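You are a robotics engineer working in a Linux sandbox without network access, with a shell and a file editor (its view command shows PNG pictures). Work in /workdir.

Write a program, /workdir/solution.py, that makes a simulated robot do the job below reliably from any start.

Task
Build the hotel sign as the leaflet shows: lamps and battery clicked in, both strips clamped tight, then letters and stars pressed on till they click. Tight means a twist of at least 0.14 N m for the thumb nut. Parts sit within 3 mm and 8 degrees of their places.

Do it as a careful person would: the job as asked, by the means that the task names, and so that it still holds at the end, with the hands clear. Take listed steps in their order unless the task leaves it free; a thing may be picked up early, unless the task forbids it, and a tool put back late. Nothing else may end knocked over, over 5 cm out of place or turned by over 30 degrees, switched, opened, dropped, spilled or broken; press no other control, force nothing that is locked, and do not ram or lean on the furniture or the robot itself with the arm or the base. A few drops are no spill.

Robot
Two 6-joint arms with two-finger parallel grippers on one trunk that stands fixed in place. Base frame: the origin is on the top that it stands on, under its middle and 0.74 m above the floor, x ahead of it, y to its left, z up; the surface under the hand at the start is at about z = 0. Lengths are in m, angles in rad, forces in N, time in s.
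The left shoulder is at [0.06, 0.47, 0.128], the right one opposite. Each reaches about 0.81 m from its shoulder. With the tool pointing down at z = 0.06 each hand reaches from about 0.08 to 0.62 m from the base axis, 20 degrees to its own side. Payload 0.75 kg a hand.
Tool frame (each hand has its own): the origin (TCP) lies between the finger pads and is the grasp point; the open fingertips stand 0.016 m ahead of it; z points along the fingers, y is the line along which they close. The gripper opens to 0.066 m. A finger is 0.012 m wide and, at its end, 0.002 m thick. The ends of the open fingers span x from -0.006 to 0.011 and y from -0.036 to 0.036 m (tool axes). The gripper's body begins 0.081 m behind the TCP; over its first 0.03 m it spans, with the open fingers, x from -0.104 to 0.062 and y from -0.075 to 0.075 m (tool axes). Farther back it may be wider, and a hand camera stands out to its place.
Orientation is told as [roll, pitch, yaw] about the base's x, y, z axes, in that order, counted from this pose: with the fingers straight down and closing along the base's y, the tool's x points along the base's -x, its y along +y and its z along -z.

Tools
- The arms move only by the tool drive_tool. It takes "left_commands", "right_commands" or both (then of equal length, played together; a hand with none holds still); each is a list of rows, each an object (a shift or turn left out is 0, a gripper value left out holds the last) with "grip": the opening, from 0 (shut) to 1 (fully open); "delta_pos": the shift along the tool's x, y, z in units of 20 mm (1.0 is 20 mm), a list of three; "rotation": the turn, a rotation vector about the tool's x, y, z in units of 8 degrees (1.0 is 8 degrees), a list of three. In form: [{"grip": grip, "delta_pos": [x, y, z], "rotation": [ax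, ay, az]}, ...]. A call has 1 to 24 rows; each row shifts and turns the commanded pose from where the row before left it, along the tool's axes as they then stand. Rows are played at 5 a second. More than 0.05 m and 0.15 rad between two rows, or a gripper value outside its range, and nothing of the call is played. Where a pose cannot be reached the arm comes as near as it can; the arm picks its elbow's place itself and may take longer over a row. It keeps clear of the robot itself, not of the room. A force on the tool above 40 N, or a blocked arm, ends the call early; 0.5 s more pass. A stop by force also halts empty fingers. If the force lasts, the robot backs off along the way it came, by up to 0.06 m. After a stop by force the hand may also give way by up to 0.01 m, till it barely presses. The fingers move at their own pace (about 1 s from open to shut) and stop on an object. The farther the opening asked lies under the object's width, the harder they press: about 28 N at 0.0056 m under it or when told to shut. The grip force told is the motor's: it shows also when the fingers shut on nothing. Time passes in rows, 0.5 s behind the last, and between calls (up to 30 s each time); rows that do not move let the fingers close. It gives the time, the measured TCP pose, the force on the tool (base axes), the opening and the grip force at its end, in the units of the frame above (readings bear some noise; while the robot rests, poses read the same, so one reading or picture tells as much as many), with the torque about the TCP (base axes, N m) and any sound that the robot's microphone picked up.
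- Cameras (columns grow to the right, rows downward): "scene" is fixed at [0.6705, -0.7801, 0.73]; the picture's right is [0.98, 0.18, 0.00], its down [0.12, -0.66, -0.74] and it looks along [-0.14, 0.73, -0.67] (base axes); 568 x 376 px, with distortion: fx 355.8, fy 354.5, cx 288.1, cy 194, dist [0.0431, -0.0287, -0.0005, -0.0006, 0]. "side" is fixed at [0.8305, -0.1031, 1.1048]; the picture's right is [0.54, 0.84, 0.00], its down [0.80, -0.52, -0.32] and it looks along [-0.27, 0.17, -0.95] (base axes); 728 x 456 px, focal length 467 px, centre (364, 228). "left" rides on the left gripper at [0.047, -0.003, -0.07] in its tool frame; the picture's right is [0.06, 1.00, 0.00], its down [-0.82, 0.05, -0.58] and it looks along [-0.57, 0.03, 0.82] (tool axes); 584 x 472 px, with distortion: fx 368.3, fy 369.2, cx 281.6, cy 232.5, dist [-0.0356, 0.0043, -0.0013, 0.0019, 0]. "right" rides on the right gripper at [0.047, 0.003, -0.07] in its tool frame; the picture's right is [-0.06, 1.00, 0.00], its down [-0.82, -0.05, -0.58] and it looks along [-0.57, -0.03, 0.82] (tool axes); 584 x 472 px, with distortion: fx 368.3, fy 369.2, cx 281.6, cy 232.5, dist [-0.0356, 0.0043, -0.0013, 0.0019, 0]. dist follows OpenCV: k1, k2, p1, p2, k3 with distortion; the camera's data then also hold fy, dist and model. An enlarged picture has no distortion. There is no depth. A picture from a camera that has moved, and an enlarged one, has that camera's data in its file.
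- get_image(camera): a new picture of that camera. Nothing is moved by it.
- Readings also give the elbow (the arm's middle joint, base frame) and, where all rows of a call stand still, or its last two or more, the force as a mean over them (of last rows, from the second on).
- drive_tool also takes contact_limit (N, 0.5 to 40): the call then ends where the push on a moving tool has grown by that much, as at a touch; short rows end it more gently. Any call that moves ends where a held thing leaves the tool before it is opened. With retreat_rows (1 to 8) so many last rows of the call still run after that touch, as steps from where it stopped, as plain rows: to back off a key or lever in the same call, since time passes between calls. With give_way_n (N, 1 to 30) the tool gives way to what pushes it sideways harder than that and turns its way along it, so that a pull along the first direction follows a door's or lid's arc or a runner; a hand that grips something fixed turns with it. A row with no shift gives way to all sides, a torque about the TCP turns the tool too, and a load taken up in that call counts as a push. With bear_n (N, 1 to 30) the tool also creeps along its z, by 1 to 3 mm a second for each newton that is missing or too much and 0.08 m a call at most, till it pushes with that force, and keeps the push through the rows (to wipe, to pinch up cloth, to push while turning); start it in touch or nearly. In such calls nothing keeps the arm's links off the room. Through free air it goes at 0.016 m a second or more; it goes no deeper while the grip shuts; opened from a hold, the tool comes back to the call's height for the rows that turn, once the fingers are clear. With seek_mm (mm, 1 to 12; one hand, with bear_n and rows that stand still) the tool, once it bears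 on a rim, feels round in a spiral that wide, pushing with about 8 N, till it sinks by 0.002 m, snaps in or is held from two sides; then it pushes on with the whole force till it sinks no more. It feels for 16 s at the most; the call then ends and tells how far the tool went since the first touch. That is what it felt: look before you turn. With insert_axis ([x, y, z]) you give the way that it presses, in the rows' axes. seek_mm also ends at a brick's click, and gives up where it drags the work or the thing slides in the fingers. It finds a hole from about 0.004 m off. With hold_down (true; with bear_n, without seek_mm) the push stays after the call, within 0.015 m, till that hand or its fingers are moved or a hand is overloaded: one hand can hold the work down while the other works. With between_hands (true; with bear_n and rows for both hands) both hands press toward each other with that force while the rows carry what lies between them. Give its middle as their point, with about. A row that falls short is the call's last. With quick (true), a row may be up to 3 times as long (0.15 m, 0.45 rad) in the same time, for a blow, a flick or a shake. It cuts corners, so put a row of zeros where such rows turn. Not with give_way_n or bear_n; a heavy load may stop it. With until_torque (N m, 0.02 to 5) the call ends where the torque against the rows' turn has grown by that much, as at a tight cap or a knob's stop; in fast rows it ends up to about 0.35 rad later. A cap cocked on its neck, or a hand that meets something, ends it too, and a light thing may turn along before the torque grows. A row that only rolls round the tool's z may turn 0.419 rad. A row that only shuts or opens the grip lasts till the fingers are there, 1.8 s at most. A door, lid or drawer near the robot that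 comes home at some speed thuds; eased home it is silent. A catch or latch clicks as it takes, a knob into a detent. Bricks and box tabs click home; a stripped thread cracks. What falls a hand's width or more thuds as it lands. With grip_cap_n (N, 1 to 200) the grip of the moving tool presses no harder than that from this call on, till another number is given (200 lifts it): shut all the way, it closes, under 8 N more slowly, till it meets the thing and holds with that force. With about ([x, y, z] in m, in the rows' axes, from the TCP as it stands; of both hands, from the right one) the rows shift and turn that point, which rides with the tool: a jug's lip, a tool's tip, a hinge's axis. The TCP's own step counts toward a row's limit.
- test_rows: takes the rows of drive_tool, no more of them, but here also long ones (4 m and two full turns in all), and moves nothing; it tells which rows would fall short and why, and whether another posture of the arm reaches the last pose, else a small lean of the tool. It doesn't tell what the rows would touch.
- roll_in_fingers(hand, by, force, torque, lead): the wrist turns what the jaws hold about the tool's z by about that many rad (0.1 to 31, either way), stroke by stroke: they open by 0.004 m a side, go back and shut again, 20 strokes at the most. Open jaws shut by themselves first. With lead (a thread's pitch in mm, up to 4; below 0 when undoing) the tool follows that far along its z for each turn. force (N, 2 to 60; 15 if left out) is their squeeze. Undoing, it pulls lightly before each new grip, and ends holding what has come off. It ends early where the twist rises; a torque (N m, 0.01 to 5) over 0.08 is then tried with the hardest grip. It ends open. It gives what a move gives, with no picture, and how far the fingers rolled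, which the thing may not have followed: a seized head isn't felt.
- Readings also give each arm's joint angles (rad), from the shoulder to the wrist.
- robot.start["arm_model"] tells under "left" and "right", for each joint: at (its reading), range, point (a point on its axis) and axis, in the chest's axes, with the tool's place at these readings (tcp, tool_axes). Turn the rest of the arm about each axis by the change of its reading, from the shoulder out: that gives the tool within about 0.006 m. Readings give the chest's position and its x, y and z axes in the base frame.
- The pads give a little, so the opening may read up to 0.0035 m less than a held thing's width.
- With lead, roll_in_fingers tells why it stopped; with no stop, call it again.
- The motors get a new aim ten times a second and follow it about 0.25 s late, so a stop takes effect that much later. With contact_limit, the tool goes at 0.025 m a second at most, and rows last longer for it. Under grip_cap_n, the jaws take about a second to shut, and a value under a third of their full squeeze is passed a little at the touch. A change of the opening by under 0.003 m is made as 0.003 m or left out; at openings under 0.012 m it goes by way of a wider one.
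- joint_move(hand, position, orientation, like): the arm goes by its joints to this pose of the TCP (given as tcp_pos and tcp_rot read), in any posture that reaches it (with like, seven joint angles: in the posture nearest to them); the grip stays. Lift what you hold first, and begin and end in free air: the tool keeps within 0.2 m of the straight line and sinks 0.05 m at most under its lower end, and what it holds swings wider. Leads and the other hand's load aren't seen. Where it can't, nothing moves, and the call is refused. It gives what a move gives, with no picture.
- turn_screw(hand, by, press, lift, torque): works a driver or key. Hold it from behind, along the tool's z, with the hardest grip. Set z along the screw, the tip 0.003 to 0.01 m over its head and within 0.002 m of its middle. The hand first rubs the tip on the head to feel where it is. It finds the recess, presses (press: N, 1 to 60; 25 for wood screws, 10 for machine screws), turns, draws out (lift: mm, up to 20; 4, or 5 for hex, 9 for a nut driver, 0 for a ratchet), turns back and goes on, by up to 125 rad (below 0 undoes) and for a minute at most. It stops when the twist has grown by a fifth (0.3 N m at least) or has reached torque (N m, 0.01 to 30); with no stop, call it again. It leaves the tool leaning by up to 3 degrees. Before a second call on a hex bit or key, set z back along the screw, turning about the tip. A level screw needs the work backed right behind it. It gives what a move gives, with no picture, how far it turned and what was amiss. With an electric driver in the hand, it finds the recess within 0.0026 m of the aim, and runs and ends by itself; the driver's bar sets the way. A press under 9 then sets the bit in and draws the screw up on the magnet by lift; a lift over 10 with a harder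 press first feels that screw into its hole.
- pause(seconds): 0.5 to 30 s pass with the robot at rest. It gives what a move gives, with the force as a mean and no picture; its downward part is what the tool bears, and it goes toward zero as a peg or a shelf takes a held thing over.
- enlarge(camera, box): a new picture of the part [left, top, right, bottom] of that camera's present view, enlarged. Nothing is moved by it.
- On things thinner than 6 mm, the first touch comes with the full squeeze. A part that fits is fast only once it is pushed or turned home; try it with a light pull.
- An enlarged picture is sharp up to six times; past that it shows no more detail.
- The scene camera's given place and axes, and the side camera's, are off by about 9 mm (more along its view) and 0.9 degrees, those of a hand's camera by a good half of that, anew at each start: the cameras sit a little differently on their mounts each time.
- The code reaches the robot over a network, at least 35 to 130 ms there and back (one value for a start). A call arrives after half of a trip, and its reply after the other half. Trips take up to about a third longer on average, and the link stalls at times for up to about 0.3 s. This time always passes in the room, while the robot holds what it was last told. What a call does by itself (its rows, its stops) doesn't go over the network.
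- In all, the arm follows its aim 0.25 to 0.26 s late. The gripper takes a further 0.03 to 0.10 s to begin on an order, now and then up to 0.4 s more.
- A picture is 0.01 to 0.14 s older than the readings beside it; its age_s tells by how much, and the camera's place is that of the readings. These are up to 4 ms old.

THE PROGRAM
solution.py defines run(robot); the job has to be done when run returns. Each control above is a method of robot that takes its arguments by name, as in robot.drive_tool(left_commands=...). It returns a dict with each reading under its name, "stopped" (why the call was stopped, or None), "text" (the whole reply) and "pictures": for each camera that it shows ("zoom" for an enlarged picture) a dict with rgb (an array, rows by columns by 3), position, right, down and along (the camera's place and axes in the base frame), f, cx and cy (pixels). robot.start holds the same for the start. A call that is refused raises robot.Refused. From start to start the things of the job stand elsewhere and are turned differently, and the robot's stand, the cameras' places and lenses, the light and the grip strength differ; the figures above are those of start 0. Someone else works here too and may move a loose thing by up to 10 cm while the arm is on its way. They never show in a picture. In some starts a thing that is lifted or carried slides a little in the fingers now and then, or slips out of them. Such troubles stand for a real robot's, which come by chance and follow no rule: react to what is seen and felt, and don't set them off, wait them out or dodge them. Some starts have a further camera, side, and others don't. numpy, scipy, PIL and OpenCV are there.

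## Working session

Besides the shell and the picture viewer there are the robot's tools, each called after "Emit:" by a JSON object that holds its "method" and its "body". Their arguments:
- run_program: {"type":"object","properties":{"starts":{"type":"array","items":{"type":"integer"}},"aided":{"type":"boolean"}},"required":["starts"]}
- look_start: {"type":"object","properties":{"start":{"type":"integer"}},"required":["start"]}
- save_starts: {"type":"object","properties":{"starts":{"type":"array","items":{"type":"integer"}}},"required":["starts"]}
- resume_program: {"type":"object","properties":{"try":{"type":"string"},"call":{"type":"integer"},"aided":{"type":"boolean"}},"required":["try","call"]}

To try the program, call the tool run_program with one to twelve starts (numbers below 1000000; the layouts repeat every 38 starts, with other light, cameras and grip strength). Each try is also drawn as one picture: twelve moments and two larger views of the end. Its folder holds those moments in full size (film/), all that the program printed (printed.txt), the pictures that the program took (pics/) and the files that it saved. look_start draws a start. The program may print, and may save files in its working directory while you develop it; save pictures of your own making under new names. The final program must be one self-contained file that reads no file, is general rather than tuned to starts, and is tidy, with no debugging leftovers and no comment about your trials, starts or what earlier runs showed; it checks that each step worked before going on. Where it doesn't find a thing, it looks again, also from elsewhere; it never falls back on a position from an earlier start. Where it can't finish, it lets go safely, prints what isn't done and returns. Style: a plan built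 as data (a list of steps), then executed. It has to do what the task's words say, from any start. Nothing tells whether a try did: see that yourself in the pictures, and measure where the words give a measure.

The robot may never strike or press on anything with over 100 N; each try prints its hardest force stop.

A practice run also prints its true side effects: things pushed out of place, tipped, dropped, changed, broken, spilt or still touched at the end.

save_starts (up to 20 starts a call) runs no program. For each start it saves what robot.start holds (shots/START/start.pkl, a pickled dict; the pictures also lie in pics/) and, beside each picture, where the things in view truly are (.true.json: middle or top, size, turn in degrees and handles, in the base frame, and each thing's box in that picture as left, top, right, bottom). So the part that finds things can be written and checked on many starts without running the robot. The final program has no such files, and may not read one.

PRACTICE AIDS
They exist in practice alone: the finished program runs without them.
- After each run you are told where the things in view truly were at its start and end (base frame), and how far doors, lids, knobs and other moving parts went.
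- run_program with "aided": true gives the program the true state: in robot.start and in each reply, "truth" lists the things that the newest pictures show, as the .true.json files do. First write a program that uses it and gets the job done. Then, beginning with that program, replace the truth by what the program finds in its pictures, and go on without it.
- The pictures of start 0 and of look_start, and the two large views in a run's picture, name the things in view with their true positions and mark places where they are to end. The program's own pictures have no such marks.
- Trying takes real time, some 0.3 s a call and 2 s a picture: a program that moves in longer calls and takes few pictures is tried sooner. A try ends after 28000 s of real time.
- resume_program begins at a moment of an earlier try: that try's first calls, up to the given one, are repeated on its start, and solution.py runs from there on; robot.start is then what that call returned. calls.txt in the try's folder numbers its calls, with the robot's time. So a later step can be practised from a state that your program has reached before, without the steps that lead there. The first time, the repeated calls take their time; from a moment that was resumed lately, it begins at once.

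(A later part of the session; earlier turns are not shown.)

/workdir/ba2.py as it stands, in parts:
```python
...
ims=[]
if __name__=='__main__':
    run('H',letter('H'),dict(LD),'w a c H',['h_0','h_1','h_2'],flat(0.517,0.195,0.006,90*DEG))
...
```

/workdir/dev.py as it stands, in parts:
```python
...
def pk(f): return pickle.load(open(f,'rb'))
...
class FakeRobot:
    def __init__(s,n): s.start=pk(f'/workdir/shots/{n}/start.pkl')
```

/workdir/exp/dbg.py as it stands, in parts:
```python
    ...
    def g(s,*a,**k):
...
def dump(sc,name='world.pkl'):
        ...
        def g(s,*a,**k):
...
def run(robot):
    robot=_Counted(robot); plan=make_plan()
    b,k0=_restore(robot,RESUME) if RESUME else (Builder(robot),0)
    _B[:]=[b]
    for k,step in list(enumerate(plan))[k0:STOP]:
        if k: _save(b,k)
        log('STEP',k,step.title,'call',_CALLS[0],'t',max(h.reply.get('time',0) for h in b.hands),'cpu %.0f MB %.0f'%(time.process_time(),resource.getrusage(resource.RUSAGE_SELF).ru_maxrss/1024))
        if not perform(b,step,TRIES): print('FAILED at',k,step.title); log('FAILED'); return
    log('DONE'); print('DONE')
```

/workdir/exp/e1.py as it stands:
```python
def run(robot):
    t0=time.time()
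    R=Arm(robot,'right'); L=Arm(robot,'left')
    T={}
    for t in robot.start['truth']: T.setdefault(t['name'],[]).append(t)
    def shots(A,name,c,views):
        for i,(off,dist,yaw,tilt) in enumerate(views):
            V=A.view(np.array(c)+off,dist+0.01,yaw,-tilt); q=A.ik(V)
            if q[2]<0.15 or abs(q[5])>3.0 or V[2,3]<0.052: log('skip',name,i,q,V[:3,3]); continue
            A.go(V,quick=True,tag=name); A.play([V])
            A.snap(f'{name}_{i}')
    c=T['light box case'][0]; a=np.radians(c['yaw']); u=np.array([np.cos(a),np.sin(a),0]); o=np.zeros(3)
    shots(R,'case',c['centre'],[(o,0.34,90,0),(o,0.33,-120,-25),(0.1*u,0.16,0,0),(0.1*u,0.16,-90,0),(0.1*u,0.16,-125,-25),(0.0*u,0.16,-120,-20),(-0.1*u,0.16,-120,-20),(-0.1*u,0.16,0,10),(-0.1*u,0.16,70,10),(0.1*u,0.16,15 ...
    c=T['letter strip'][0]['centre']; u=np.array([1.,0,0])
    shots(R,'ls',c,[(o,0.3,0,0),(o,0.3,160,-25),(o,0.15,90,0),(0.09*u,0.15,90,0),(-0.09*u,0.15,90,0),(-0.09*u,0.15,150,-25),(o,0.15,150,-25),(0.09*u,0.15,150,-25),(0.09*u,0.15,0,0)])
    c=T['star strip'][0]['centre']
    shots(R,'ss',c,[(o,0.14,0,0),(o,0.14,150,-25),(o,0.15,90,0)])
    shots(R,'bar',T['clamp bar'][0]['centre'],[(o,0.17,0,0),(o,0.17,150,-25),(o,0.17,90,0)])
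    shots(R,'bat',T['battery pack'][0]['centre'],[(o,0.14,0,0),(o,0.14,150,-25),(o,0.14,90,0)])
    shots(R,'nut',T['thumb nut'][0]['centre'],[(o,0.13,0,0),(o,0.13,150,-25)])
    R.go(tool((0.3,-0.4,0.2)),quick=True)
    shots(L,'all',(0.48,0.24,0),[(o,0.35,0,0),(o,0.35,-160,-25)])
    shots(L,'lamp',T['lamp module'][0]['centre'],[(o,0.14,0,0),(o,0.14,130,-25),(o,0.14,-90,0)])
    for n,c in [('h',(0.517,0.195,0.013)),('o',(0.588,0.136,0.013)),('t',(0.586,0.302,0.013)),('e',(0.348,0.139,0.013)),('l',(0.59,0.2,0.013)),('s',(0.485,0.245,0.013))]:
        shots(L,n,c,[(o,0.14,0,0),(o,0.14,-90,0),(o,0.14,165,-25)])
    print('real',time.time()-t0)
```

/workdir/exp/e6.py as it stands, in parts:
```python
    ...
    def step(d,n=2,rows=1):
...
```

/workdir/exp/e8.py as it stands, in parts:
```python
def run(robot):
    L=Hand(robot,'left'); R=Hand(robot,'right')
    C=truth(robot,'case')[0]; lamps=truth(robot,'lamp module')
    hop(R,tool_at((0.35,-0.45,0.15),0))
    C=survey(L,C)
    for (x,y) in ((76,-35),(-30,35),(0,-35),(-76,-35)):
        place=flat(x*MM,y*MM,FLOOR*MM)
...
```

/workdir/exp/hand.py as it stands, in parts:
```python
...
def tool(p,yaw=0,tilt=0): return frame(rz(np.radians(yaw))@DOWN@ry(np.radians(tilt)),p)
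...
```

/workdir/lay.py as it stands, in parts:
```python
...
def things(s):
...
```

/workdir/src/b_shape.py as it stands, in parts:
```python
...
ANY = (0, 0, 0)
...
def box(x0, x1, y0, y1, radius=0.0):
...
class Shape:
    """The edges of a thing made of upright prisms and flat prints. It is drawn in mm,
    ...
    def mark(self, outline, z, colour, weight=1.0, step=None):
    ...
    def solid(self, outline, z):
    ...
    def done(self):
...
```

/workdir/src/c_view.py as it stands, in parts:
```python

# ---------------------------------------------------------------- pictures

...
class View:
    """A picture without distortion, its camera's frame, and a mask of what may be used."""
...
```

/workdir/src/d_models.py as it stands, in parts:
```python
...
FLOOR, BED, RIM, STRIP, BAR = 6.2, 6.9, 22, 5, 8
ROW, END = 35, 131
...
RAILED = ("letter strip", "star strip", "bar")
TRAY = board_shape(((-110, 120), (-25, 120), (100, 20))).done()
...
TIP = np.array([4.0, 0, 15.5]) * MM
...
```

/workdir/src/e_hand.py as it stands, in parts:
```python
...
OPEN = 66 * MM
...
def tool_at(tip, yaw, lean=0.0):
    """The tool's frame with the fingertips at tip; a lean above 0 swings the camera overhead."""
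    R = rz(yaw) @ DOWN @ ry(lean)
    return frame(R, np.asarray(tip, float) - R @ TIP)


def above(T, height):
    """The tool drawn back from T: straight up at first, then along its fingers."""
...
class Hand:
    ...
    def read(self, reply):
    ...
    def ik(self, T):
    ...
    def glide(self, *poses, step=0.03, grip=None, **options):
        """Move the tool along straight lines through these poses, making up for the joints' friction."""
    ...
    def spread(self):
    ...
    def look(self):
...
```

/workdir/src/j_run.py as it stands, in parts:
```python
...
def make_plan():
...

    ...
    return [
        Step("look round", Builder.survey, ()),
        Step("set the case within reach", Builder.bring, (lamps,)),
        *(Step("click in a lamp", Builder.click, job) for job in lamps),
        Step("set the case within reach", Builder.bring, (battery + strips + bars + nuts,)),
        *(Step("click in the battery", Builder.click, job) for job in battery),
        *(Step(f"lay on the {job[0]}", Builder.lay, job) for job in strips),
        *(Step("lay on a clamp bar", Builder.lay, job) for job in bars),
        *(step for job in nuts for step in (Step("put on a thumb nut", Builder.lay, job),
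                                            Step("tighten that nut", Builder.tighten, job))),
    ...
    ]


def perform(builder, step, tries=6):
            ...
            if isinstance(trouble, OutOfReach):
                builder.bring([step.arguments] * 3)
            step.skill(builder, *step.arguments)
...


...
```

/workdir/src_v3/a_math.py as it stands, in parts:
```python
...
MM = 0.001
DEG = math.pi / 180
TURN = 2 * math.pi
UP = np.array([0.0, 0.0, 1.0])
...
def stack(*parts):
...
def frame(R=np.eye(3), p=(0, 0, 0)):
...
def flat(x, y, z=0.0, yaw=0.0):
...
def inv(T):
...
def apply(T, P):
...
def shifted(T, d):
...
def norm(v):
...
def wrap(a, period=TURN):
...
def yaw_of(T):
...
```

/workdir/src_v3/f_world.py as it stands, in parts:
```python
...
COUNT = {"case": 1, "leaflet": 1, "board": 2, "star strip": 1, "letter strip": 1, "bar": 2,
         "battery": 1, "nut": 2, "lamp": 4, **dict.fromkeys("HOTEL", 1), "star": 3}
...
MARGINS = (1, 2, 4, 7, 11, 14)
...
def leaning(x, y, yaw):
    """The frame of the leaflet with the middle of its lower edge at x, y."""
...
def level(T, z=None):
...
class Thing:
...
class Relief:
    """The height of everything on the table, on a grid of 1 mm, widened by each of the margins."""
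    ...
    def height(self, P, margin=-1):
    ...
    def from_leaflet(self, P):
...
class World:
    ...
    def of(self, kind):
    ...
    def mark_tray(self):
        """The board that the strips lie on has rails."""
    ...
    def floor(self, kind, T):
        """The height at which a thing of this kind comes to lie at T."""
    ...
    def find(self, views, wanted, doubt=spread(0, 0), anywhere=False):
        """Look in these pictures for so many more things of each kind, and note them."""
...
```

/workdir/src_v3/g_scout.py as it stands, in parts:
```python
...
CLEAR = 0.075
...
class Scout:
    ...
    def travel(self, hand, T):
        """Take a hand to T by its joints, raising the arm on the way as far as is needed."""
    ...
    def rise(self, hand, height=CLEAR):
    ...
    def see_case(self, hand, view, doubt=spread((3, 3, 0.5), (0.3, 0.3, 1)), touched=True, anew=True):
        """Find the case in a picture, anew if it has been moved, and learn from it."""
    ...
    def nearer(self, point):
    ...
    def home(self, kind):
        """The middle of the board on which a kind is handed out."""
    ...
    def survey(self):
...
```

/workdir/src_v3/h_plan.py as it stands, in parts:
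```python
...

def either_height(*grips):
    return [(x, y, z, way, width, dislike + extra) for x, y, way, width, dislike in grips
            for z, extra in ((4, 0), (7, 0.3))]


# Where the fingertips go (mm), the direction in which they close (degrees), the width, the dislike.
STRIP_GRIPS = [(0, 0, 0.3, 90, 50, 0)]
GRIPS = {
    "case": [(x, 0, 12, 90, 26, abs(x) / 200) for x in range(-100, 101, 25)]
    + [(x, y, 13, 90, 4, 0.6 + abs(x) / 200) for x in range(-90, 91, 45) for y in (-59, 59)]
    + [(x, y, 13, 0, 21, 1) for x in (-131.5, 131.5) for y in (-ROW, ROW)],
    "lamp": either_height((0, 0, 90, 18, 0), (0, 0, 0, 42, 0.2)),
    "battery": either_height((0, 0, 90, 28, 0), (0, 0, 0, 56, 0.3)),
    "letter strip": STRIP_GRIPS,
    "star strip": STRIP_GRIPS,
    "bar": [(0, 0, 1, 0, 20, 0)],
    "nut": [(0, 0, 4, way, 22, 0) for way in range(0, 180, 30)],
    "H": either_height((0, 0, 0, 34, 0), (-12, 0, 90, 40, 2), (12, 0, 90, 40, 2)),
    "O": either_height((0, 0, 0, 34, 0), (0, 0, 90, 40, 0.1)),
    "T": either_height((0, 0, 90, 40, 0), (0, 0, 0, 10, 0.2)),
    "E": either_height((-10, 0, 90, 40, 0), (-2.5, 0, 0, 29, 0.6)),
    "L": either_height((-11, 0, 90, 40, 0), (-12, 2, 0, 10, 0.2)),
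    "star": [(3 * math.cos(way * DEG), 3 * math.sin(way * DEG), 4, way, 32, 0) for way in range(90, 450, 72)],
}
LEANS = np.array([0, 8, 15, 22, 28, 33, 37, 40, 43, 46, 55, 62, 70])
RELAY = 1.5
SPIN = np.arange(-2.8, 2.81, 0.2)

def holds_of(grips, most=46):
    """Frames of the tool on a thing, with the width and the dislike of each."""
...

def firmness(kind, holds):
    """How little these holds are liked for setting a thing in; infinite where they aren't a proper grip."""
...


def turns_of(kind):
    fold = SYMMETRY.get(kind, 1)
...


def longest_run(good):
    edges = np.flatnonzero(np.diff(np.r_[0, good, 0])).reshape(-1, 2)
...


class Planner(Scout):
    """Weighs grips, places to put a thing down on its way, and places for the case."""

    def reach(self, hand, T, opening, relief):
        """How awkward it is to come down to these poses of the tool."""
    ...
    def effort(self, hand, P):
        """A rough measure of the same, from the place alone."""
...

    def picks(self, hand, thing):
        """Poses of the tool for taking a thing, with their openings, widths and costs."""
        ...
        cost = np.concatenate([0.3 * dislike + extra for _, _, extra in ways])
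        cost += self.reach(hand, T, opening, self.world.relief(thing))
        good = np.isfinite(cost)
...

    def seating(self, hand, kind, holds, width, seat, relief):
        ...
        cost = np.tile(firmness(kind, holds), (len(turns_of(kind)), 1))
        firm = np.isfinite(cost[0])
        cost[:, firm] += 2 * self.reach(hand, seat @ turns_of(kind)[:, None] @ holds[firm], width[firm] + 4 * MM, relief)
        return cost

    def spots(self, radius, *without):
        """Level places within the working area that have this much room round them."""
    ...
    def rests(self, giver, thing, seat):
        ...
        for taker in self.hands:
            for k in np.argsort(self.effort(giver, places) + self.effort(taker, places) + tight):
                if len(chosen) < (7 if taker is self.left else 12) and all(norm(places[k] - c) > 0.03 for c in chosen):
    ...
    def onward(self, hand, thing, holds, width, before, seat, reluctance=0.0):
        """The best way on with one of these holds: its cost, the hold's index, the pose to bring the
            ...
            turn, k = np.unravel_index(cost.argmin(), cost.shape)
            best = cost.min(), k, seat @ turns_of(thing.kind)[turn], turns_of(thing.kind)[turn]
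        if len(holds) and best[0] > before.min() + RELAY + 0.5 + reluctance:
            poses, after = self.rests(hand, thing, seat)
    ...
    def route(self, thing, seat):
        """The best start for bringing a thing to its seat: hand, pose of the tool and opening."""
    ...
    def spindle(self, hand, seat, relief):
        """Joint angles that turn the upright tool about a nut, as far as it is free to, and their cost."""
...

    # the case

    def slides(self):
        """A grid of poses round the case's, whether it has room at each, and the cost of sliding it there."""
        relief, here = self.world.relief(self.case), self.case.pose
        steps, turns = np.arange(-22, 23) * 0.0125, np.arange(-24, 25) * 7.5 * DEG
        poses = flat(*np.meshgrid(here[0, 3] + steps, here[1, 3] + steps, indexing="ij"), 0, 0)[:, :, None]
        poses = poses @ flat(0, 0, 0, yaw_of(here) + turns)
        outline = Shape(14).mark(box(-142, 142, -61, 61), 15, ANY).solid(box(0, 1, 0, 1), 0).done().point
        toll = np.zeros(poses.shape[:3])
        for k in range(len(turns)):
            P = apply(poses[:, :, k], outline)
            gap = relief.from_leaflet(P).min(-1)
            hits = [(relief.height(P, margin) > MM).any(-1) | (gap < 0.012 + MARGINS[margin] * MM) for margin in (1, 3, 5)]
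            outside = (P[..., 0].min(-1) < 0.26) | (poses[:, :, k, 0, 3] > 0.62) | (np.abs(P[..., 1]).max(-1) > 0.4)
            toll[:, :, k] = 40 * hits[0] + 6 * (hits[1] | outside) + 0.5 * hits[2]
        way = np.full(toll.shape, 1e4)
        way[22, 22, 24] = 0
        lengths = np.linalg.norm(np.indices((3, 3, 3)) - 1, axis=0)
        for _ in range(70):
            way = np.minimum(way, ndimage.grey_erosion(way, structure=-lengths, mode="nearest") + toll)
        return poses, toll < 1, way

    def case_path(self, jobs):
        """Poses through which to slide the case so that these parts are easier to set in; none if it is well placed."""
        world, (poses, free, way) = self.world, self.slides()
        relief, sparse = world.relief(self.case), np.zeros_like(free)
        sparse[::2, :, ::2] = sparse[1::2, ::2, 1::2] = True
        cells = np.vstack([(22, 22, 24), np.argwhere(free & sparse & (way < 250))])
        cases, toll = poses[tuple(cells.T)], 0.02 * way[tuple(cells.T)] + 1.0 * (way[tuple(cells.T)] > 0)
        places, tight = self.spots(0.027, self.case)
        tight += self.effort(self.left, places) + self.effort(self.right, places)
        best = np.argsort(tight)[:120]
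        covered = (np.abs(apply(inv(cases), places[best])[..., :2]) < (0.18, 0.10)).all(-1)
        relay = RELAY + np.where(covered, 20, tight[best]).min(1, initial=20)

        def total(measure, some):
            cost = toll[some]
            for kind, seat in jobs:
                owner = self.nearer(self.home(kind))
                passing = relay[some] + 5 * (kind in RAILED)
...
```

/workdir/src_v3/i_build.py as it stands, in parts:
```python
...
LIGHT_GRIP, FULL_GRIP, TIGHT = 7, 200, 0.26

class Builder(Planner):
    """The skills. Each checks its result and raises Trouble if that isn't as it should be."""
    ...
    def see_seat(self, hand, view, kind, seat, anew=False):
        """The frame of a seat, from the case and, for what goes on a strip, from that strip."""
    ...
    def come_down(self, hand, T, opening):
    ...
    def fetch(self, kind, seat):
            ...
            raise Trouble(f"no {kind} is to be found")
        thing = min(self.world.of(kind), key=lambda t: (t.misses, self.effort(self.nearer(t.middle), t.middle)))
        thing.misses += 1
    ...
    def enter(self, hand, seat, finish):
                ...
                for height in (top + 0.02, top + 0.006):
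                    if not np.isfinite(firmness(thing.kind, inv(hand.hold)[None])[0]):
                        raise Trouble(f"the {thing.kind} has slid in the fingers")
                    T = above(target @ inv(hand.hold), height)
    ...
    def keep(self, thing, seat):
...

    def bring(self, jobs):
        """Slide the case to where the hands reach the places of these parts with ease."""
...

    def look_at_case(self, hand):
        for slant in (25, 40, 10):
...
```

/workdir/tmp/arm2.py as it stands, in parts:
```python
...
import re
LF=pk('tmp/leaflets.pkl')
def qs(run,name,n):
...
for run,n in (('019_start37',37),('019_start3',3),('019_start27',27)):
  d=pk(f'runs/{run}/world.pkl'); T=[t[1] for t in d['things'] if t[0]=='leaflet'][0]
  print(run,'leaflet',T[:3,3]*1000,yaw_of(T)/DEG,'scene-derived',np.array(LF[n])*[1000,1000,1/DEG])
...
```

```bash
cd /workdir && cat > tmp/ed.py <<'E'
def sub(f,old,new,n=1):
    f='/workdir/src/'+f if '/' not in f else f
    s=open(f).read(); assert s.count(old)>=1,(f,old); open(f,'w').write(s.replace(old,new) if n==0 else s.replace(old,new,n))
def between(f,a,b,new):
    f='/workdir/src/'+f if '/' not in f else f
    s=open(f).read(); i=s.index(a); j=s.index(b,i) if b else len(s); open(f,'w').write(s[:i]+new+s[j:])
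E
python3 - <<'E'
import sys; sys.path.insert(0,'/workdir/tmp')
from ed import *
between('h_plan.py',"def either_height","LEANS = ",'''def either_height(*grips):
    return [(x, y, z, way, width, dislike + extra) for x, y, way, width, dislike in grips
            for z, extra in ((5, 0), (7, 0.3))]


# Where the fingertips go (mm), the direction in which they close (degrees), the width, the dislike.
STRIP_GRIPS = [(0, 0, 0.3, 90, 50, 0)]
CASE_GRIPS = [(x, 0, 12, 90, 26, 0) for x in (-105, -55, 0, 55, 105)] \\
    + [(x, y, 13, 0, 21, 0.3) for x in (-131.5, 131.5) for y in (-ROW, ROW)]
GRIPS = {
    "lamp": either_height((0, 0, 90, 18, 0), (0, 0, 0, 42, 0.2)),
    "battery": either_height((0, 0, 90, 28, 0), (0, 0, 0, 56, 0.3)),
    "letter strip": STRIP_GRIPS,
    "star strip": STRIP_GRIPS,
    "bar": [(0, 0, 1, 0, 20, 0)],
    "nut": [(0, 0, 4, way, 22, 0) for way in range(0, 180, 30)],
    "H": either_height((0, 0, 0, 34, 0), (-12, 0, 90, 40, 2), (12, 0, 90, 40, 2)),
    "O": either_height((0, 0, 0, 34, 0), (0, 0, 90, 40, 0.1)),
    "T": either_height((0, 0, 90, 40, 0), (0, 0, 0, 10, 0.2)),
    "E": either_height((-10, 0, 90, 40, 0), (-2.5, 0, 0, 29, 0.6)),
    "L": either_height((-11, 0, 90, 40, 0), (-12, 2, 0, 10, 0.2)),
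    "star": [(3 * math.cos(way * DEG), 3 * math.sin(way * DEG), 4.5, way, 32, 0) for way in range(90, 450, 72)],
}
LAID = RAILED + ("nut",)
''')
between('h_plan.py',"def firmness","def turns_of",'''def firmness(kind, holds, slack=0.0):
    """How little these holds are liked for setting a thing in; infinite where they aren't a proper grip."""
    x, y, z, way, _, dislike = np.array(GRIPS[kind], float).T
    pad = apply(holds, [TIP - UP * 3.5 * MM])[:, 0] / MM
    closing = np.c_[np.cos(way * DEG), np.sin(way * DEG), 0 * way]
    if kind == "nut":
        square, aside = np.abs(holds[:, 2:3, 1]) < 0.1, np.linalg.norm(pad[:, :2], axis=1, keepdims=True) + 0 * x
    else:
        square = np.abs(holds[:, :3, 1] @ closing.T) > math.cos((7 + slack) * DEG)
        aside = np.abs((pad[:, :1] - x) * closing[:, 1] - (pad[:, 1:2] - y) * closing[:, 0])
    higher = np.abs(pad[:, 2:] - 3.2 - z)
    return np.where(square & (aside < 5.5 + slack) & (higher < 3.2 + slack / 2), dislike, np.inf).min(1)


''')
between('h_plan.py',"class Planner","    def picks",'''def reach(hand, T, opening, relief):
    """How awkward it is to come down to these poses of the tool."""
    lean = np.arccos(np.clip(-T[..., 2, 2], -1, 1)) / (30 * DEG)
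    cost = relief.cost(hand, T, opening) + lean ** 2 * np.where(T[..., 2, 0] < 0, 0.7, 0.35)
    cost += 2 * np.abs(T[..., 2, 1])
    reached = np.isfinite(cost)
    cost[reached] += 0.3 * relief.cost(hand, above(T[reached], CLEAR), OPEN)
    return cost


class Ease:
    """A table of how awkward it is for a hand to grip at each place, for each direction in which the
    fingers close, and to turn a nut there. Only the leaflet counts as being in the way."""

    CORNER, CELL, FINE, WORST = np.array([0.225, -0.5]), 0.025, 4, 9.0

    def __init__(self, hand, leaflets):
        x, y, way, lean = np.meshgrid(np.arange(22), np.arange(41), np.arange(24) * 15 * DEG,
                                      np.array([0, -15, 15, -28, 28, -37, 35]) * DEG, indexing="ij", sparse=True)
        relief, R = Relief(leaflets), tool_at((0, 0, 0), way + TURN / 4, lean)
        tips = stack(x, y, 0) * self.CELL + np.r_[self.CORNER, 0.025]
        cost = np.array([reach(hand, shifted(R[0], row), 45 * MM, relief) for row in tips])
        upright = cost[..., 0]
        share = np.isfinite(upright).mean(-1)
        spin = np.where(share > 0.33, 2 * upright.min(-1) + 2 * (1 - share), np.inf)
        cost = cost.min(-1).reshape(22, 41, 2, 12).min(2)
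        table = np.minimum(np.dstack([cost, cost.min(-1), spin]), self.WORST).astype(np.float32)
        self.table = ndimage.zoom(table, [((n - 1) * self.FINE + 1) / n for n in (22, 41)] + [1], order=1)

    def at(self, xy, column):
        i, j = np.moveaxis(np.rint((xy[..., :2] - self.CORNER) * (self.FINE / self.CELL)).astype(int), -1, 0)
        inside = (i >= 0) & (i < self.table.shape[0]) & (j >= 0) & (j < self.table.shape[1])
        return np.where(inside, self.table[i * inside, j * inside, column], self.WORST)

    def grip(self, xy, way=None):
        return self.at(xy, 12 if way is None else np.rint(way / (15 * DEG)).astype(int) % 12)

    def spin(self, xy):
        return self.at(xy, 13)


class Planner(Scout):
    """Weighs grips, places to put a thing down on its way, and places for the case."""

    def look_round(self):
        self.survey()
        self.ease = {hand: Ease(hand, self.world.of("leaflet")) for hand in self.hands}

''')
sub('h_plan.py',"self.reach(","reach(",0)
sub('h_plan.py',"self.effort(giver, places) + self.effort(taker, places)","self.ease[giver].grip(places) + self.ease[taker].grip(places)")
sub('h_plan.py',"""        firm = np.isfinite(cost[0])
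""","""        firm, seat = np.isfinite(cost[0]), above(seat, 3 * MM * (kind in LAID))
""")
sub('h_plan.py',"""            best = cost.min(), k, seat @ turns_of(thing.kind)[turn], turns_of(thing.kind)[turn]
""","""            if np.isfinite(cost.min()):
                best = cost.min(), k, seat @ turns_of(thing.kind)[turn], turns_of(thing.kind)[turn]
""")
between('h_plan.py',"    # the case\n",None,'''    # the case

    def case_grips(self):
        strips = [(x, seat[1, 3] / MM, RIM + 0.5, 90, 50, 0) for kind, seat in self.world.built
                  if kind in RAILED[:2] for x in (-95, -45, 0, 45, 95)]
        return strips or CASE_GRIPS

    def crowding(self, relief, xy, yaw):
        """How close the case comes to other things at these places: 0 with room round it, 40 and more touching."""
        P = apply(flat(xy[..., 0], xy[..., 1], 0, yaw), OUTLINE)
        gap = relief.from_leaflet(P).min(-1)
        hits = [(relief.height(P, margin) > MM).any(-1) | (gap < 0.012 + MARGINS[margin] * MM) for margin in (1, 3, 5)]
        outside = (P[..., 0].min(-1) < 0.26) | (xy[..., 0] > 0.62) | (np.abs(P[..., 1]).max(-1) > 0.4)
        return 40 * hits[0] + 6 * (hits[1] | outside) + 0.5 * hits[2]

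    def labour(self, jobs, xy, yaw):
        """How hard it is to set these parts in with the case at each of these places."""
        places, tight = self.spots(0.027, self.case)
        shared = np.min([sum(self.ease[hand].grip(places, way * DEG) for hand in self.hands)
                         for way in range(0, 180, 15)], 0) + tight
        cases, relay = flat(xy[..., 0], xy[..., 1], 0, yaw), np.full(yaw.shape, 20.0)
        for k in np.argsort(shared)[:200:3]:
            covered = (np.abs(((places[k] - cases[..., None, :3, 3]) @ cases[..., :3, :2])[..., 0, :]) < (0.18, 0.10)).all(-1)
            relay = np.where(covered, relay, np.minimum(relay, RELAY + shared[k]))
        total = 0
        for kind, seat in jobs:
            owner, point = self.nearer(self.home(kind)), (cases @ seat[:, 3])[..., :2]
            passing = relay + 5 * (kind in RAILED[:2])
            ways = {way: dislike for _, _, _, way, _, dislike in sorted(GRIPS[kind], key=lambda g: -g[5])}
            total += np.min([2 * self.ease[hand].grip(point, yaw + way * DEG) + dislike + passing * (hand is not owner)
                             for hand in self.hands for way, dislike in ways.items()], 0)
            if kind == "nut":
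                total += 2 * np.min([self.ease[hand].spin(point) for hand in self.hands], 0)
        return total

    def case_moves(self, jobs, later):
        """Drags of the case that lead, in a few of them, to where these jobs are easier, best first.
        The jobs of later on count too, as the case is easier to shift than to turn."""
        relief, here, grips = self.world.relief(self.case), self.case.pose, self.case_grips()
        size, cell = np.array([45, 45, 48]), np.array([0.0125, 0.0125, TURN / 48])
        start = np.r_[here[:2, 3], yaw_of(here)]
        grid = start + (stack(*np.indices(size)) - size // 2) * cell
        toll = np.array([self.crowding(relief, row[..., :2], row[..., 2]) for row in grid])
        free, goal = toll < 1, np.full(size, np.inf)
        free[tuple(size // 2)] = True
        for some in [jobs] + later:
            labour = np.full(size, 200.0)
            labour[free] = self.labour(some, grid[free][:, :2], grid[free][:, 2])
            goal = np.where(free, labour, np.inf) if some is jobs else goal + np.minimum(
                labour, np.minimum(labour.min((0, 1)) + 2 * DRAG, labour.min() + 6 * DRAG))
        slips, points, ways = drags_of(grips), np.array(grips)[:, None, None, :2] * MM, np.array(grips)[:, 3, None, None] * DEG
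        states, spent, first, best = start[None], np.zeros(1), None, {}
        for _ in range(4):
            ends = onto(states[:, None, None, None], slips)
            index = np.rint((ends - start) / cell).astype(int) + size // 2
            index = np.ravel_multi_index(np.moveaxis(index, -1, 0), size, mode=("clip", "clip", "wrap"))
            tips = onto(ends, np.concatenate([points, ways[..., None]], -1))
            awkward = np.min([np.maximum.accumulate(self.ease[hand].grip(tips, tips[..., 2]), -1) for hand in self.hands], 0)
            cost = DRAG + awkward * np.where(awkward > 4, 5, 0.7) + np.cumsum(0.03 + 0.05 * toll.ravel()[index], -1)
            cost = (spent[:, None, None, None] + cost).reshape(len(states), -1)
            first = np.arange(cost.size)[None] if first is None else np.broadcast_to(first[:, None], cost.shape)
            cost, first, index, ends = cost.ravel(), first.ravel(), index.ravel(), ends.reshape(-1, 3)
            total = cost + goal.ravel()[index]
            for k in np.argsort(total)[:3000]:
                best[first[k]] = min(total[k], best.get(first[k], np.inf))
            order = np.flatnonzero(np.isfinite(total))
            order = order[np.argsort(cost[order])]
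            coarse = np.ravel_multi_index(np.array(np.unravel_index(index[order], size)) // 2, size)
            order = order[np.unique(coarse, return_index=True)[1]]
            order = order[np.argsort(cost[order] + 0.15 * goal.ravel()[index[order]])[:250]]
            states, spent, first = ends[order], cost[order], first[order]
        for action in sorted(best, key=best.get)[:80]:
            grip, way, last = np.unravel_index(action, slips.shape[:3])
            yield best[action] - goal[tuple(size // 2)], grips[grip], onto(start, slips[grip, way, :last + 1])

    def case_drag(self, jobs, later, urgency):
        """The best drag that a hand can really make: hand, hold, width and the poses of the case; or None."""
        relief = self.world.relief(self.case)
        for loss, grip, path in self.case_moves(jobs, later):
            if loss > urgency:
                break
            crowding = self.crowding(relief, path[:, :2], path[:, 2])
            if crowding[2:].max(initial=0) < 40 and crowding[-1] <= max(crowding[0], 6.5):
                holds, width, _ = holds_of([grip], 40)
                poses, opening, options = flat(path[:, 0], path[:, 1], 0, path[:, 2]), min(width[0] + 12 * MM, OPEN), []
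                for hand in self.hands:
                    cost = reach(hand, self.case.pose @ holds, opening, self.world.relief())
                    for k in np.flatnonzero(np.isfinite(cost)):
                        T = poses @ holds[k]
                        if np.abs(np.diff(hand.ik(T), axis=0)).max(initial=0) < 1:
                            options.append((cost[k] + reach(hand, T, opening, relief).max(), hand, holds[k]))
                cost, hand, hold = min(options, key=lambda option: option[0], default=(np.inf, None, None))
                if np.isfinite(cost):
                    return hand, hold, width[0], poses
        return None
''')
sub('h_plan.py',"def longest_run",'''def onto(base, step):
    """Poses in the plane, as x, y and yaw, that lie at these steps from a base."""
    c, s = np.cos(base[..., 2]), np.sin(base[..., 2])
    return base + stack(c * step[..., 0] - s * step[..., 1], s * step[..., 0] + c * step[..., 1], step[..., 2])


def drags_of(grips):
    """Where the case goes, step by step, when it is dragged by each grip in each direction. The grip
    can't twist it against its friction, so it is given the turn that it takes by itself."""
    x, y = np.array(grips)[:, None, :2].transpose(2, 0, 1) * MM
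    dx, dy = STRIDE * np.cos(np.arange(16) * TURN / 16), STRIDE * np.sin(np.arange(16) * TURN / 16)
    turn = (x * dy - y * dx) / (FOOTING ** 2 + x ** 2 + y ** 2)
    poses = [np.zeros(turn.shape + (3,))]
    for _ in range(15):
        poses.append(onto(poses[-1], onto(stack(x + dx, y + dy, turn), stack(-x, -y, 0.0))))
    return np.stack(poses[1:], 2)


def longest_run''')
sub('h_plan.py',"RELAY = 1.5\n","RELAY, DRAG = 1.5, 1.2\nSTRIDE, FOOTING = 0.015, 0.13\nOUTLINE = Shape(14).mark(box(-142, 142, -61, 61), 15, ANY).solid(box(0, 1, 0, 1), 0).done().point\n")
sub('e_hand.py',"""    return frame(R, np.asarray(tip, float) - R @ TIP)""","""    return frame(R, np.asarray(tip, float) - R @ TIP)""")
sub('i_build.py',"self.effort(self.nearer(t.middle), t.middle)","min(ease.grip(t.middle) for ease in self.ease.values())")
between('i_build.py',"    def bring(","    def look_at_case",'''    def bring(self, jobs, *later, urgency=0.0):
        """Drag the case to where the hands reach the places of these parts with ease."""
        for _ in range(8):
            drag, urgency = self.case_drag(jobs, list(later), urgency), 0.0
            if not drag:
                return
            self.drag(*drag)

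    def drag(self, hand, hold, width, path):
        start, opening = self.case.pose, min(width + 12 * MM, OPEN)
        self.scene = start[:3, 3]
        self.travel(hand, above(start @ hold, CLEAR))
        hand.spread()
        case = self.see_seat(hand, hand.look(), "case", np.eye(4), anew=True)
        if apart(start, case) > 0.015:
            return
        hand.glide(above(case @ hold, 0.028), grip=opening)
        self.come_down(hand, self.see_seat(hand, hand.look(), "case", np.eye(4)) @ hold, opening)
        hold = inv(self.case.pose) @ hand.pose
        hand.grip(0, grip_cap_n=FULL_GRIP)
        for part in np.array_split(path, math.ceil(len(path) / 5)):
            if abs(hand.width - width) > 5 * MM or hand.reply["stopped"]:
                break
            hand.glide(*above(part @ hold, 1.5 * MM), step=0.016)
            self.case.pose = level(hand.pose @ inv(hold), 0)
            self.see_case(hand, hand.look(), spread((2, 2, 1), (0.3, 0.3, 4)), anew=False)
            if apart(self.case.pose, part[-1]) > 0.02:
                break
        hand.grip(min(hand.width + 12 * MM, OPEN))
        self.rise(hand)
        self.look_at_case(hand)

''')
sub('i_build.py',"class Builder(Planner):",'''def apart(A, B):
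    """How far the ends of the case lie from each other in these two poses."""
    ends = np.array([(-END, 0, 0), (END, 0, 0)]) * MM
    return np.linalg.norm(apply(A, ends) - apply(B, ends), axis=1).max()


class Builder(Planner):''')
sub('j_run.py','Builder.survey','Builder.look_round')
sub('j_run.py','Builder.bring, (lamps,))','Builder.bring, (lamps, battery + strips + bars + nuts, letters + stars))')
sub('j_run.py','Builder.bring, (battery + strips + bars + nuts,))','Builder.bring, (battery + strips + bars + nuts, letters + stars))')
sub('j_run.py','builder.bring([step.arguments] * 3)','builder.bring([step.arguments] * 3, urgency=5.0)')
sub('i_build.py',"firmness(thing.kind, inv(hand.hold)[None])[0]):\n                        raise","firmness(thing.kind, inv(hand.hold)[None], 3)[0]):\n                        raise")
E
cat > tmp/plan.py <<'E'
from dev import *
import resource
def load(run):
    n=int(run.split('start')[1])%38; b=Builder(FakeRobot(n)); d=pk(f'runs/{run}/world.pkl')
    for k,T,tr in d['things']:
        b.world.things.append(Thing(k,T))
        if tr: b.world.things[-1].shape=TRAY
    b.calibration.state[:]=d['state']; b.survey=lambda:None; b.look_round(); return b
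def p3(T): return np.round(np.r_[T[:2,3]*1000,yaw_of(T)/DEG]).astype(int).tolist()
def lean(T): return round(math.acos(np.clip(-T[2,2],-1,1))/DEG*(1 if T[2,0]>=0 else -1))
def dry(b,trail):
    out=[]
    def drag(hand,hold,width,path):
        b.case.pose=path[-1]; out.append(f'-{hand.name[0]} w{width*1000:.0f} x{apply(hold,TIP)[0]*1000:.0f} l{lean(hold)} n{len(path)}-> {p3(b.case.pose)}')
    b.drag=drag
    for st in make_plan()[1:-1]:
        t=time.process_time()
        if st.skill is Builder.bring:
            out.append(f'\n  BRING {p3(b.case.pose)}'); trail.append(b.case.pose); b.bring(*st.arguments); out.append('(%.0fs)\n   '%(time.process_time()-t))
        elif st.skill is Builder.tighten:
            c=[b.spindle(h,b.case.pose@st.arguments[1],b.world.relief()) for h in b.hands]; k=int(np.argmin([x[1] for x in c])); out.append('spin %s%d/%.1f;'%('lr'[k],len(c[k][0]),c[k][1]))
        else:
            kind,seat=st.arguments
            if not b.world.of(kind): out.append(f'no {kind};'); continue
            th=min(b.world.of(kind),key=lambda t:min(e.grip(t.middle) for e in b.ease.values())); msg=kind.replace(' strip','S')
            for _ in range(4):
                hand,T,op=b.route(th,b.case.pose@seat)
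                if not hand: msg+=' NOWAY'; break
                hold=inv(th.pose)@T
                c,_,pose,turn=b.onward(hand,th,hold[None],np.array([min(holds_of(GRIPS[kind])[1],key=lambda x:abs(x+0.012-op))]),np.zeros(1),b.case.pose@seat,1.0)
                msg+=f' {hand.name[0]}{lean(T)}'
                if pose is None: msg+=' STUCK'; break
                if turn is not None: msg+='=%.1f'%c+('/e%.2f'%hand.ik(pose@hold)[2] if hand.ik(pose@hold)[2]<0.45 else ''); break
                th.pose=level(pose,b.world.floor(kind,pose)); msg+='>'
            b.keep(th,seat); out.append(msg+(' (%.0fs)'%(time.process_time()-t) if time.process_time()-t>8 else '')+';')
    trail.append(b.case.pose)
    return ' '.join(out)
def sketch(b):
    im=np.full((330,520,3),255,np.uint8)
    f=lambda P:np.round(np.c_[(0.65-P[:,1])*400,(0.82-P[:,0])*400]).astype(np.int32)
    for t in b.world.things:
        cv2.polylines(im,[cv2.convexHull(f(apply(t.pose,t.shape.point)))],True,(0,0,0) if t.kind!='leaflet' else (0,140,255))
    for h in b.hands: cv2.circle(im,tuple(f(h.shoulder[None])[0].tolist()),int(0.58*400),(200,200,200))
    return im,f
if __name__=='__main__':
    ims=[]
    for run in sys.argv[1:]:
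        t=time.process_time(); b=load(run); t1=time.process_time()-t; im,f=sketch(b); trail=[]
        print(run,'load %.0f'%t1,dry(b,trail),'\n  cpu %.0f MB %.0f'%(time.process_time()-t,resource.getrusage(resource.RUSAGE_SELF).ru_maxrss/1024),flush=True)
        for T,c in zip(trail[1:],((0,0,255),(0,180,0),(255,0,0))):
            cv2.polylines(im,[cv2.convexHull(f(apply(T,OUTLINE)))],True,c); cv2.circle(im,tuple(f(apply(T,[(0.12,-0.035,0)]))[0].tolist()),3,c,-1)
        cv2.putText(im,run,(5,20),0,0.6,(0,0,0)); cv2.imwrite(f'tmp/plan_{run}.png',im)
E
python3 tmp/plan.py 019_start37 & python3 tmp/plan.py 019_start3; wait
```

```text
019_start3 load 4 
  BRING [427, -131, -106] -l w21 x-132 l22 n8-> [380, -96, -79] (2s)
    lamp l19=0.9; lamp l-22=1.6; lamp l8> r22=0.4; lamp l22=0.6; 
  BRING [380, -96, -79] (1s)
    battery r0=0.3; letterS r0=0.0; starS r0=0.0; bar r28> l-28=1.2; bar r0=0.0; nut r22=0.4; spin l29/0.0; nut r8=0.0; spin r29/0.0; 
  BRING [380, -96, -79] -r w50 x-96 l15 n5-> [430, -100, -94] (2s)
    H l15=0.4; O l22=2.4; T l33=1.2; E l0> r8=0.0; L l23> r8=0.0; star l33=0.9; star l0> r-8=0.1; star l15> r8=0.0; 
  cpu 17 MB 235
019_start37 load 4 
  BRING [471, 16, 102] -r w21 x-132 l15 n7-> [413, 62, 84] (2s)
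    lamp l22=0.7; lamp l8=0.1; lamp l0=0.0; lamp l8=0.0; 
  BRING [413, 62, 84] -r w21 x-132 l8 n5-> [444, 2, 92] -l w21 x132 l0 n1-> [452, 1, 89] (3s)
    battery r28=2.4; letterS r0> r28=0.9; starS r15=0.3; bar r1=0.0; bar NOWAY; nut r22=0.4; spin r29/0.0; nut r22> l0=0.0; spin l29/0.0; 
  BRING [452, 1, 89] -l w50 x45 l8 n6-> [390, 66, 91] (2s)
    H l23=2.4; O l22=1.6; T l-9=0.3; E l8=0.0; L l9=0.0; star l8=0.1; star l-1=0.0; star l0=0.0; 
  cpu 17 MB 248
```

```bash
cd /workdir && export OMP_NUM_THREADS=1; (python3 tmp/plan.py 017_start8 017_start30 018_start0 018_start1 018_start12 018_start15 018_start19 > tmp/a.txt 2>&1 & python3 tmp/plan.py 018_start2 018_start22 018_start24 018_start27 018_start31 018_start9 > tmp/b.txt 2>&1; wait); cat tmp/a.txt tmp/b.txt | grep -v "cpu"; python3 mont.py tmp/m.png 4 0.9 tmp/plan_*.png
```

```text
017_start8 load 4 
  BRING [533, -20, -106] -l w21 x-132 l28 n6-> [480, -54, -90] -r w26 x54 l15 n4-> [446, -10, -97] -r w21 x132 l0 n2-> [462, -8, -91] (4s)
    lamp l9=0.0; lamp l15=0.4; lamp l37=1.8; lamp l12=1.0; 
  BRING [462, -8, -91] -l w26 x1 l22 n2-> [440, -29, -91] (2s)
    battery r17=1.3; letterS r22=0.8; starS r-33=2.5; bar NOWAY; bar r1=0.0; nut NOWAY; spin l29/0.0; nut r15=0.2; spin r29/0.0; 
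  BRING [440, -29, -91] -r w50 x94 l15 n4-> [463, 26, -90] (2s)
    H l-22=0.8; O l26=0.5; T l15=0.2; E l15=0.6; L l25=0.9; star l-3=0.4; star l22=0.5; star l23=1.3; 
017_start30 load 4 
  BRING [567, -127, 76] -r w26 x-55 l8 n6-> [489, -137, 63] -r w26 x-55 l0 n1-> [493, -150, 65] (3s)
    lamp l10> r-8=0.1; lamp l22> r-8=0.1; lamp l21> r28=0.6; lamp l-15> r-8=0.1; 
  BRING [493, -150, 65] (1s)
    battery r16=1.1; letterS r8=0.1; starS r-1=0.0; bar r0=0.0; bar r-8> l37=2.0; nut r0=0.0; spin r29/0.0; nut r37=1.4; spin l0/inf; 
  BRING [493, -150, 65] (1s)
    H l-14> r8=0.0; O NOWAY; T r-7=0.3; E l28> r15=0.2; L l37> r-28=1.2; star l22> r15=0.2; star l-4> r8=0.0; star NOWAY; 
Traceback (most recent call last):
  File "/workdir/tmp/plan.py", line 48, in <module>
    t=time.process_time(); b=load(run); t1=time.process_time()-t; im,f=sketch(b); trail=[]
                             ~~~~^^^^^
  File "/workdir/tmp/plan.py", line 4, in load
    n=int(run.split('start')[1])%38; b=Builder(FakeRobot(n)); d=pk(f'runs/{run}/world.pkl')
                                                                ~~^^^^^^^^^^^^^^^^^^^^^^^^^
  File "/workdir/dev.py", line 28, in pk
    def pk(f): return pickle.load(open(f,'rb'))
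                                  ~~~~^^^^^^^^
FileNotFoundError: [Errno 2] No such file or directory: 'runs/018_start0/world.pkl'
Traceback (most recent call last):
  File "/workdir/tmp/plan.py", line 48, in <module>
    t=time.process_time(); b=load(run); t1=time.process_time()-t; im,f=sketch(b); trail=[]
                             ~~~~^^^^^
  File "/workdir/tmp/plan.py", line 4, in load
    n=int(run.split('start')[1])%38; b=Builder(FakeRobot(n)); d=pk(f'runs/{run}/world.pkl')
                                                                ~~^^^^^^^^^^^^^^^^^^^^^^^^^
  File "/workdir/dev.py", line 28, in pk
    def pk(f): return pickle.load(open(f,'rb'))
                                  ~~~~^^^^^^^^
FileNotFoundError: [Errno 2] No such file or directory: 'runs/018_start2/world.pkl'
```

View /workdir/tmp/m.png

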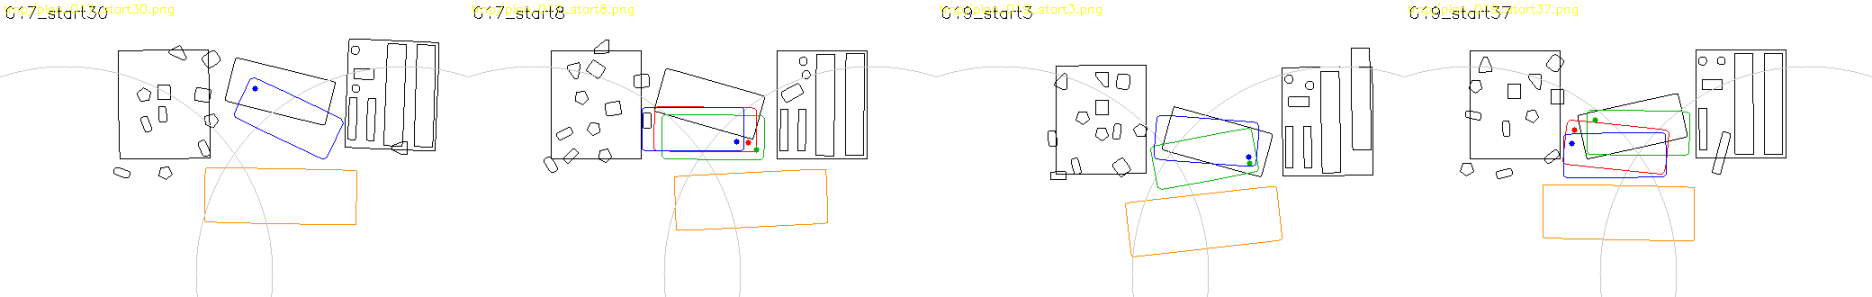

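```bash
cd /workdir && cat > tmp/mkworld.py <<'E'
from dev import *
import os
LF=pk('tmp/leaflets.pkl')
NAMES={'light box case':'case','letter strip':'letter strip','star strip':'star strip','clamp bar':'bar','lamp module':'lamp','battery pack':'battery','thumb nut':'nut'}
def truth(n):
    out=[]
    for f in glob.glob(f'shots/{n}/pics/*.true.json'):
        for t in json.load(open(f))['things']:
            if 'centre' in t and not any(o['name']==t['name'] and o['centre']==t['centre'] for o in out): out.append(t)
    return out
if __name__=='__main__':
  for n in map(int,sys.argv[1:]):
    w=World(); ts=truth(n); odd=[]
    for t in ts:
        k=NAMES.get(t['name']) or (t['name'][0].upper() if 'letter' in t['name'] else 'star' if 'star' in t['name'] else None)
        if not k: odd.append(t['name']); continue
        z=t['foot_top_z'][0]; yaw=t.get('yaw',0)*DEG
        w.things.append(Thing(k,flat(t['centre'][0],t['centre'][1],z,yaw+OFF.get(k,0)*DEG) if (OFF:={'bar':0}) else 0))
    w.things.append(Thing('leaflet',leaning(LF[n][0]-0.006,LF[n][1],LF[n][2])))
    pics=pk(f'shots/{n}/start.pkl')['pictures']; v=View(pics['scene'])
    ws=World(); c=ws.find([v],{'case':1},spread((5,5,8),(2,2,0))); 
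    if c:
        T=w.of('case')[0].pose; P=c[0].pose
        if abs(wrap(yaw_of(T)-yaw_of(P)))>2: P=P@flat(0,0,0,math.pi)
        v.camera[:3,3]+=T[:3,3]-P[:3,3]
    ws=World(); bs=ws.find([v],{'board':2},spread((5,5,5),1.5))
    left=[b for b in bs if b.pose[1,3]>w.of('case')[0].pose[1,3]]
    for b in left: b.pose=level(b.pose,0); w.things.append(b)
    S=w.of('star strip')[0].pose; yaw=wrap(yaw_of(S),math.pi)
    w.things.append(Thing('board',flat(*S[:2,3],0,yaw)@flat(0,0.0905))); w.mark_tray()
    os.makedirs(f'runs/000_start{n}',exist_ok=True)
    pickle.dump(dict(things=[(t.kind,t.pose,t.shape is TRAY) for t in w.things],state=np.zeros(15)),open(f'runs/000_start{n}/world.pkl','wb'))
    print(n,len(w.things),len(left),{k:COUNT[k]-len(w.of(k)) for k in COUNT if COUNT[k]!=len(w.of(k))},np.round(yaw_of(w.of('case')[0].pose)/DEG),set(odd))
E
python3 - <<'E'
from dev import *
import sys; sys.path.insert(0,'tmp')
from mkworld import truth
d=pk('runs/019_start37/world.pkl')
for k,T,tr in d['things']: print(k,np.round(T[:3,3]*1000),round(yaw_of(T)/DEG),tr,end=' | ')
print()
for t in truth(37): print(t['name'],t['centre'],t.get('yaw'),t['size'],end=' | ')
E
```

```text
case [471.  16.   0.] 102 False | leaflet [305.  54.   6.] 89 False | board [ 533. -285.   -1.] 0 True | letter strip [ 533. -293.   15.] -180 False | star strip [ 532. -376.   15.] -180 False | battery [ 587. -205.    6.] 90 False | bar [ 462. -179.   16.] 90 False | bar [ 396. -232.    7.] 74 False | nut [ 652. -230.    5.] 49 False | nut [ 652. -178.    6.] 48 False | board [530. 343.  -0.] 0 False | E [553. 225.   5.] 91 False | lamp [386. 240.   6.] 127 False | lamp [464. 367.   6.] 4 False | H [568. 344.   3.] 90 False | lamp [501. 459.   6.] 78 False | L [595. 288.   3.] 85 False | T [642. 425.   3.]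 91 False | lamp [339. 372.   0.] 104 False | O [645. 231.   4.] 54 False | star [499. 295.   5.] 26 False | star [581. 452.   5.] 16 False | star [351. 476.  -0.] 17 False | 
light box case [0.471, 0.017, 0.024] 102.0 [0.284, 0.122, 0.047] | letter strip [0.53, -0.293, 0.022] 180.0 [0.282, 0.05, 0.012] | star strip [0.53, -0.375, 0.022] 180.0 [0.282, 0.05, 0.012] | clamp bar [0.393, -0.227, 0.016] -104.0 [0.02, 0.116, 0.008] | clamp bar [0.46, -0.177, 0.02] 90.0 [0.02, 0.116, 0.008] | lamp module [0.386, 0.241, 0.013] -53.0 [0.042, 0.018, 0.013] | lamp module [0.341, 0.373, 0.007] 104.0 [0.042, 0.018, 0.013] | lamp module [0.465, 0.369, 0.013] 4.0 [0.042, 0.018, 0.013] | lamp module [0.502, 0.46, 0.013] 78.0 [0.042, 0.018, 0.013] | battery pack [0.585, -0.205, 0.014] 90.0 [0.056, 0.028, 0.015] | thumb nut [0.65, -0.23, 0.013] 90.0 [0.022, 0.021, 0.014] | thumb nut [0.65, -0.178, 0.013] 90.0 [0.022, 0.021, 0.014] | h-shaped letter [0.567, 0.345, 0.013] 90.0 [0.034, 0.04, 0.014] | o-shaped letter [0.646, 0.232, 0.013] -127.0 [0.034, 0.04, 0.014] | t-shaped letter [0.642, 0.425, 0.013] 90.0 [0.034, 0.04, 0.014] | e-shaped letter [0.553, 0.227, 0.013] 90.0 [0.034, 0.04, 0.014] | 
```

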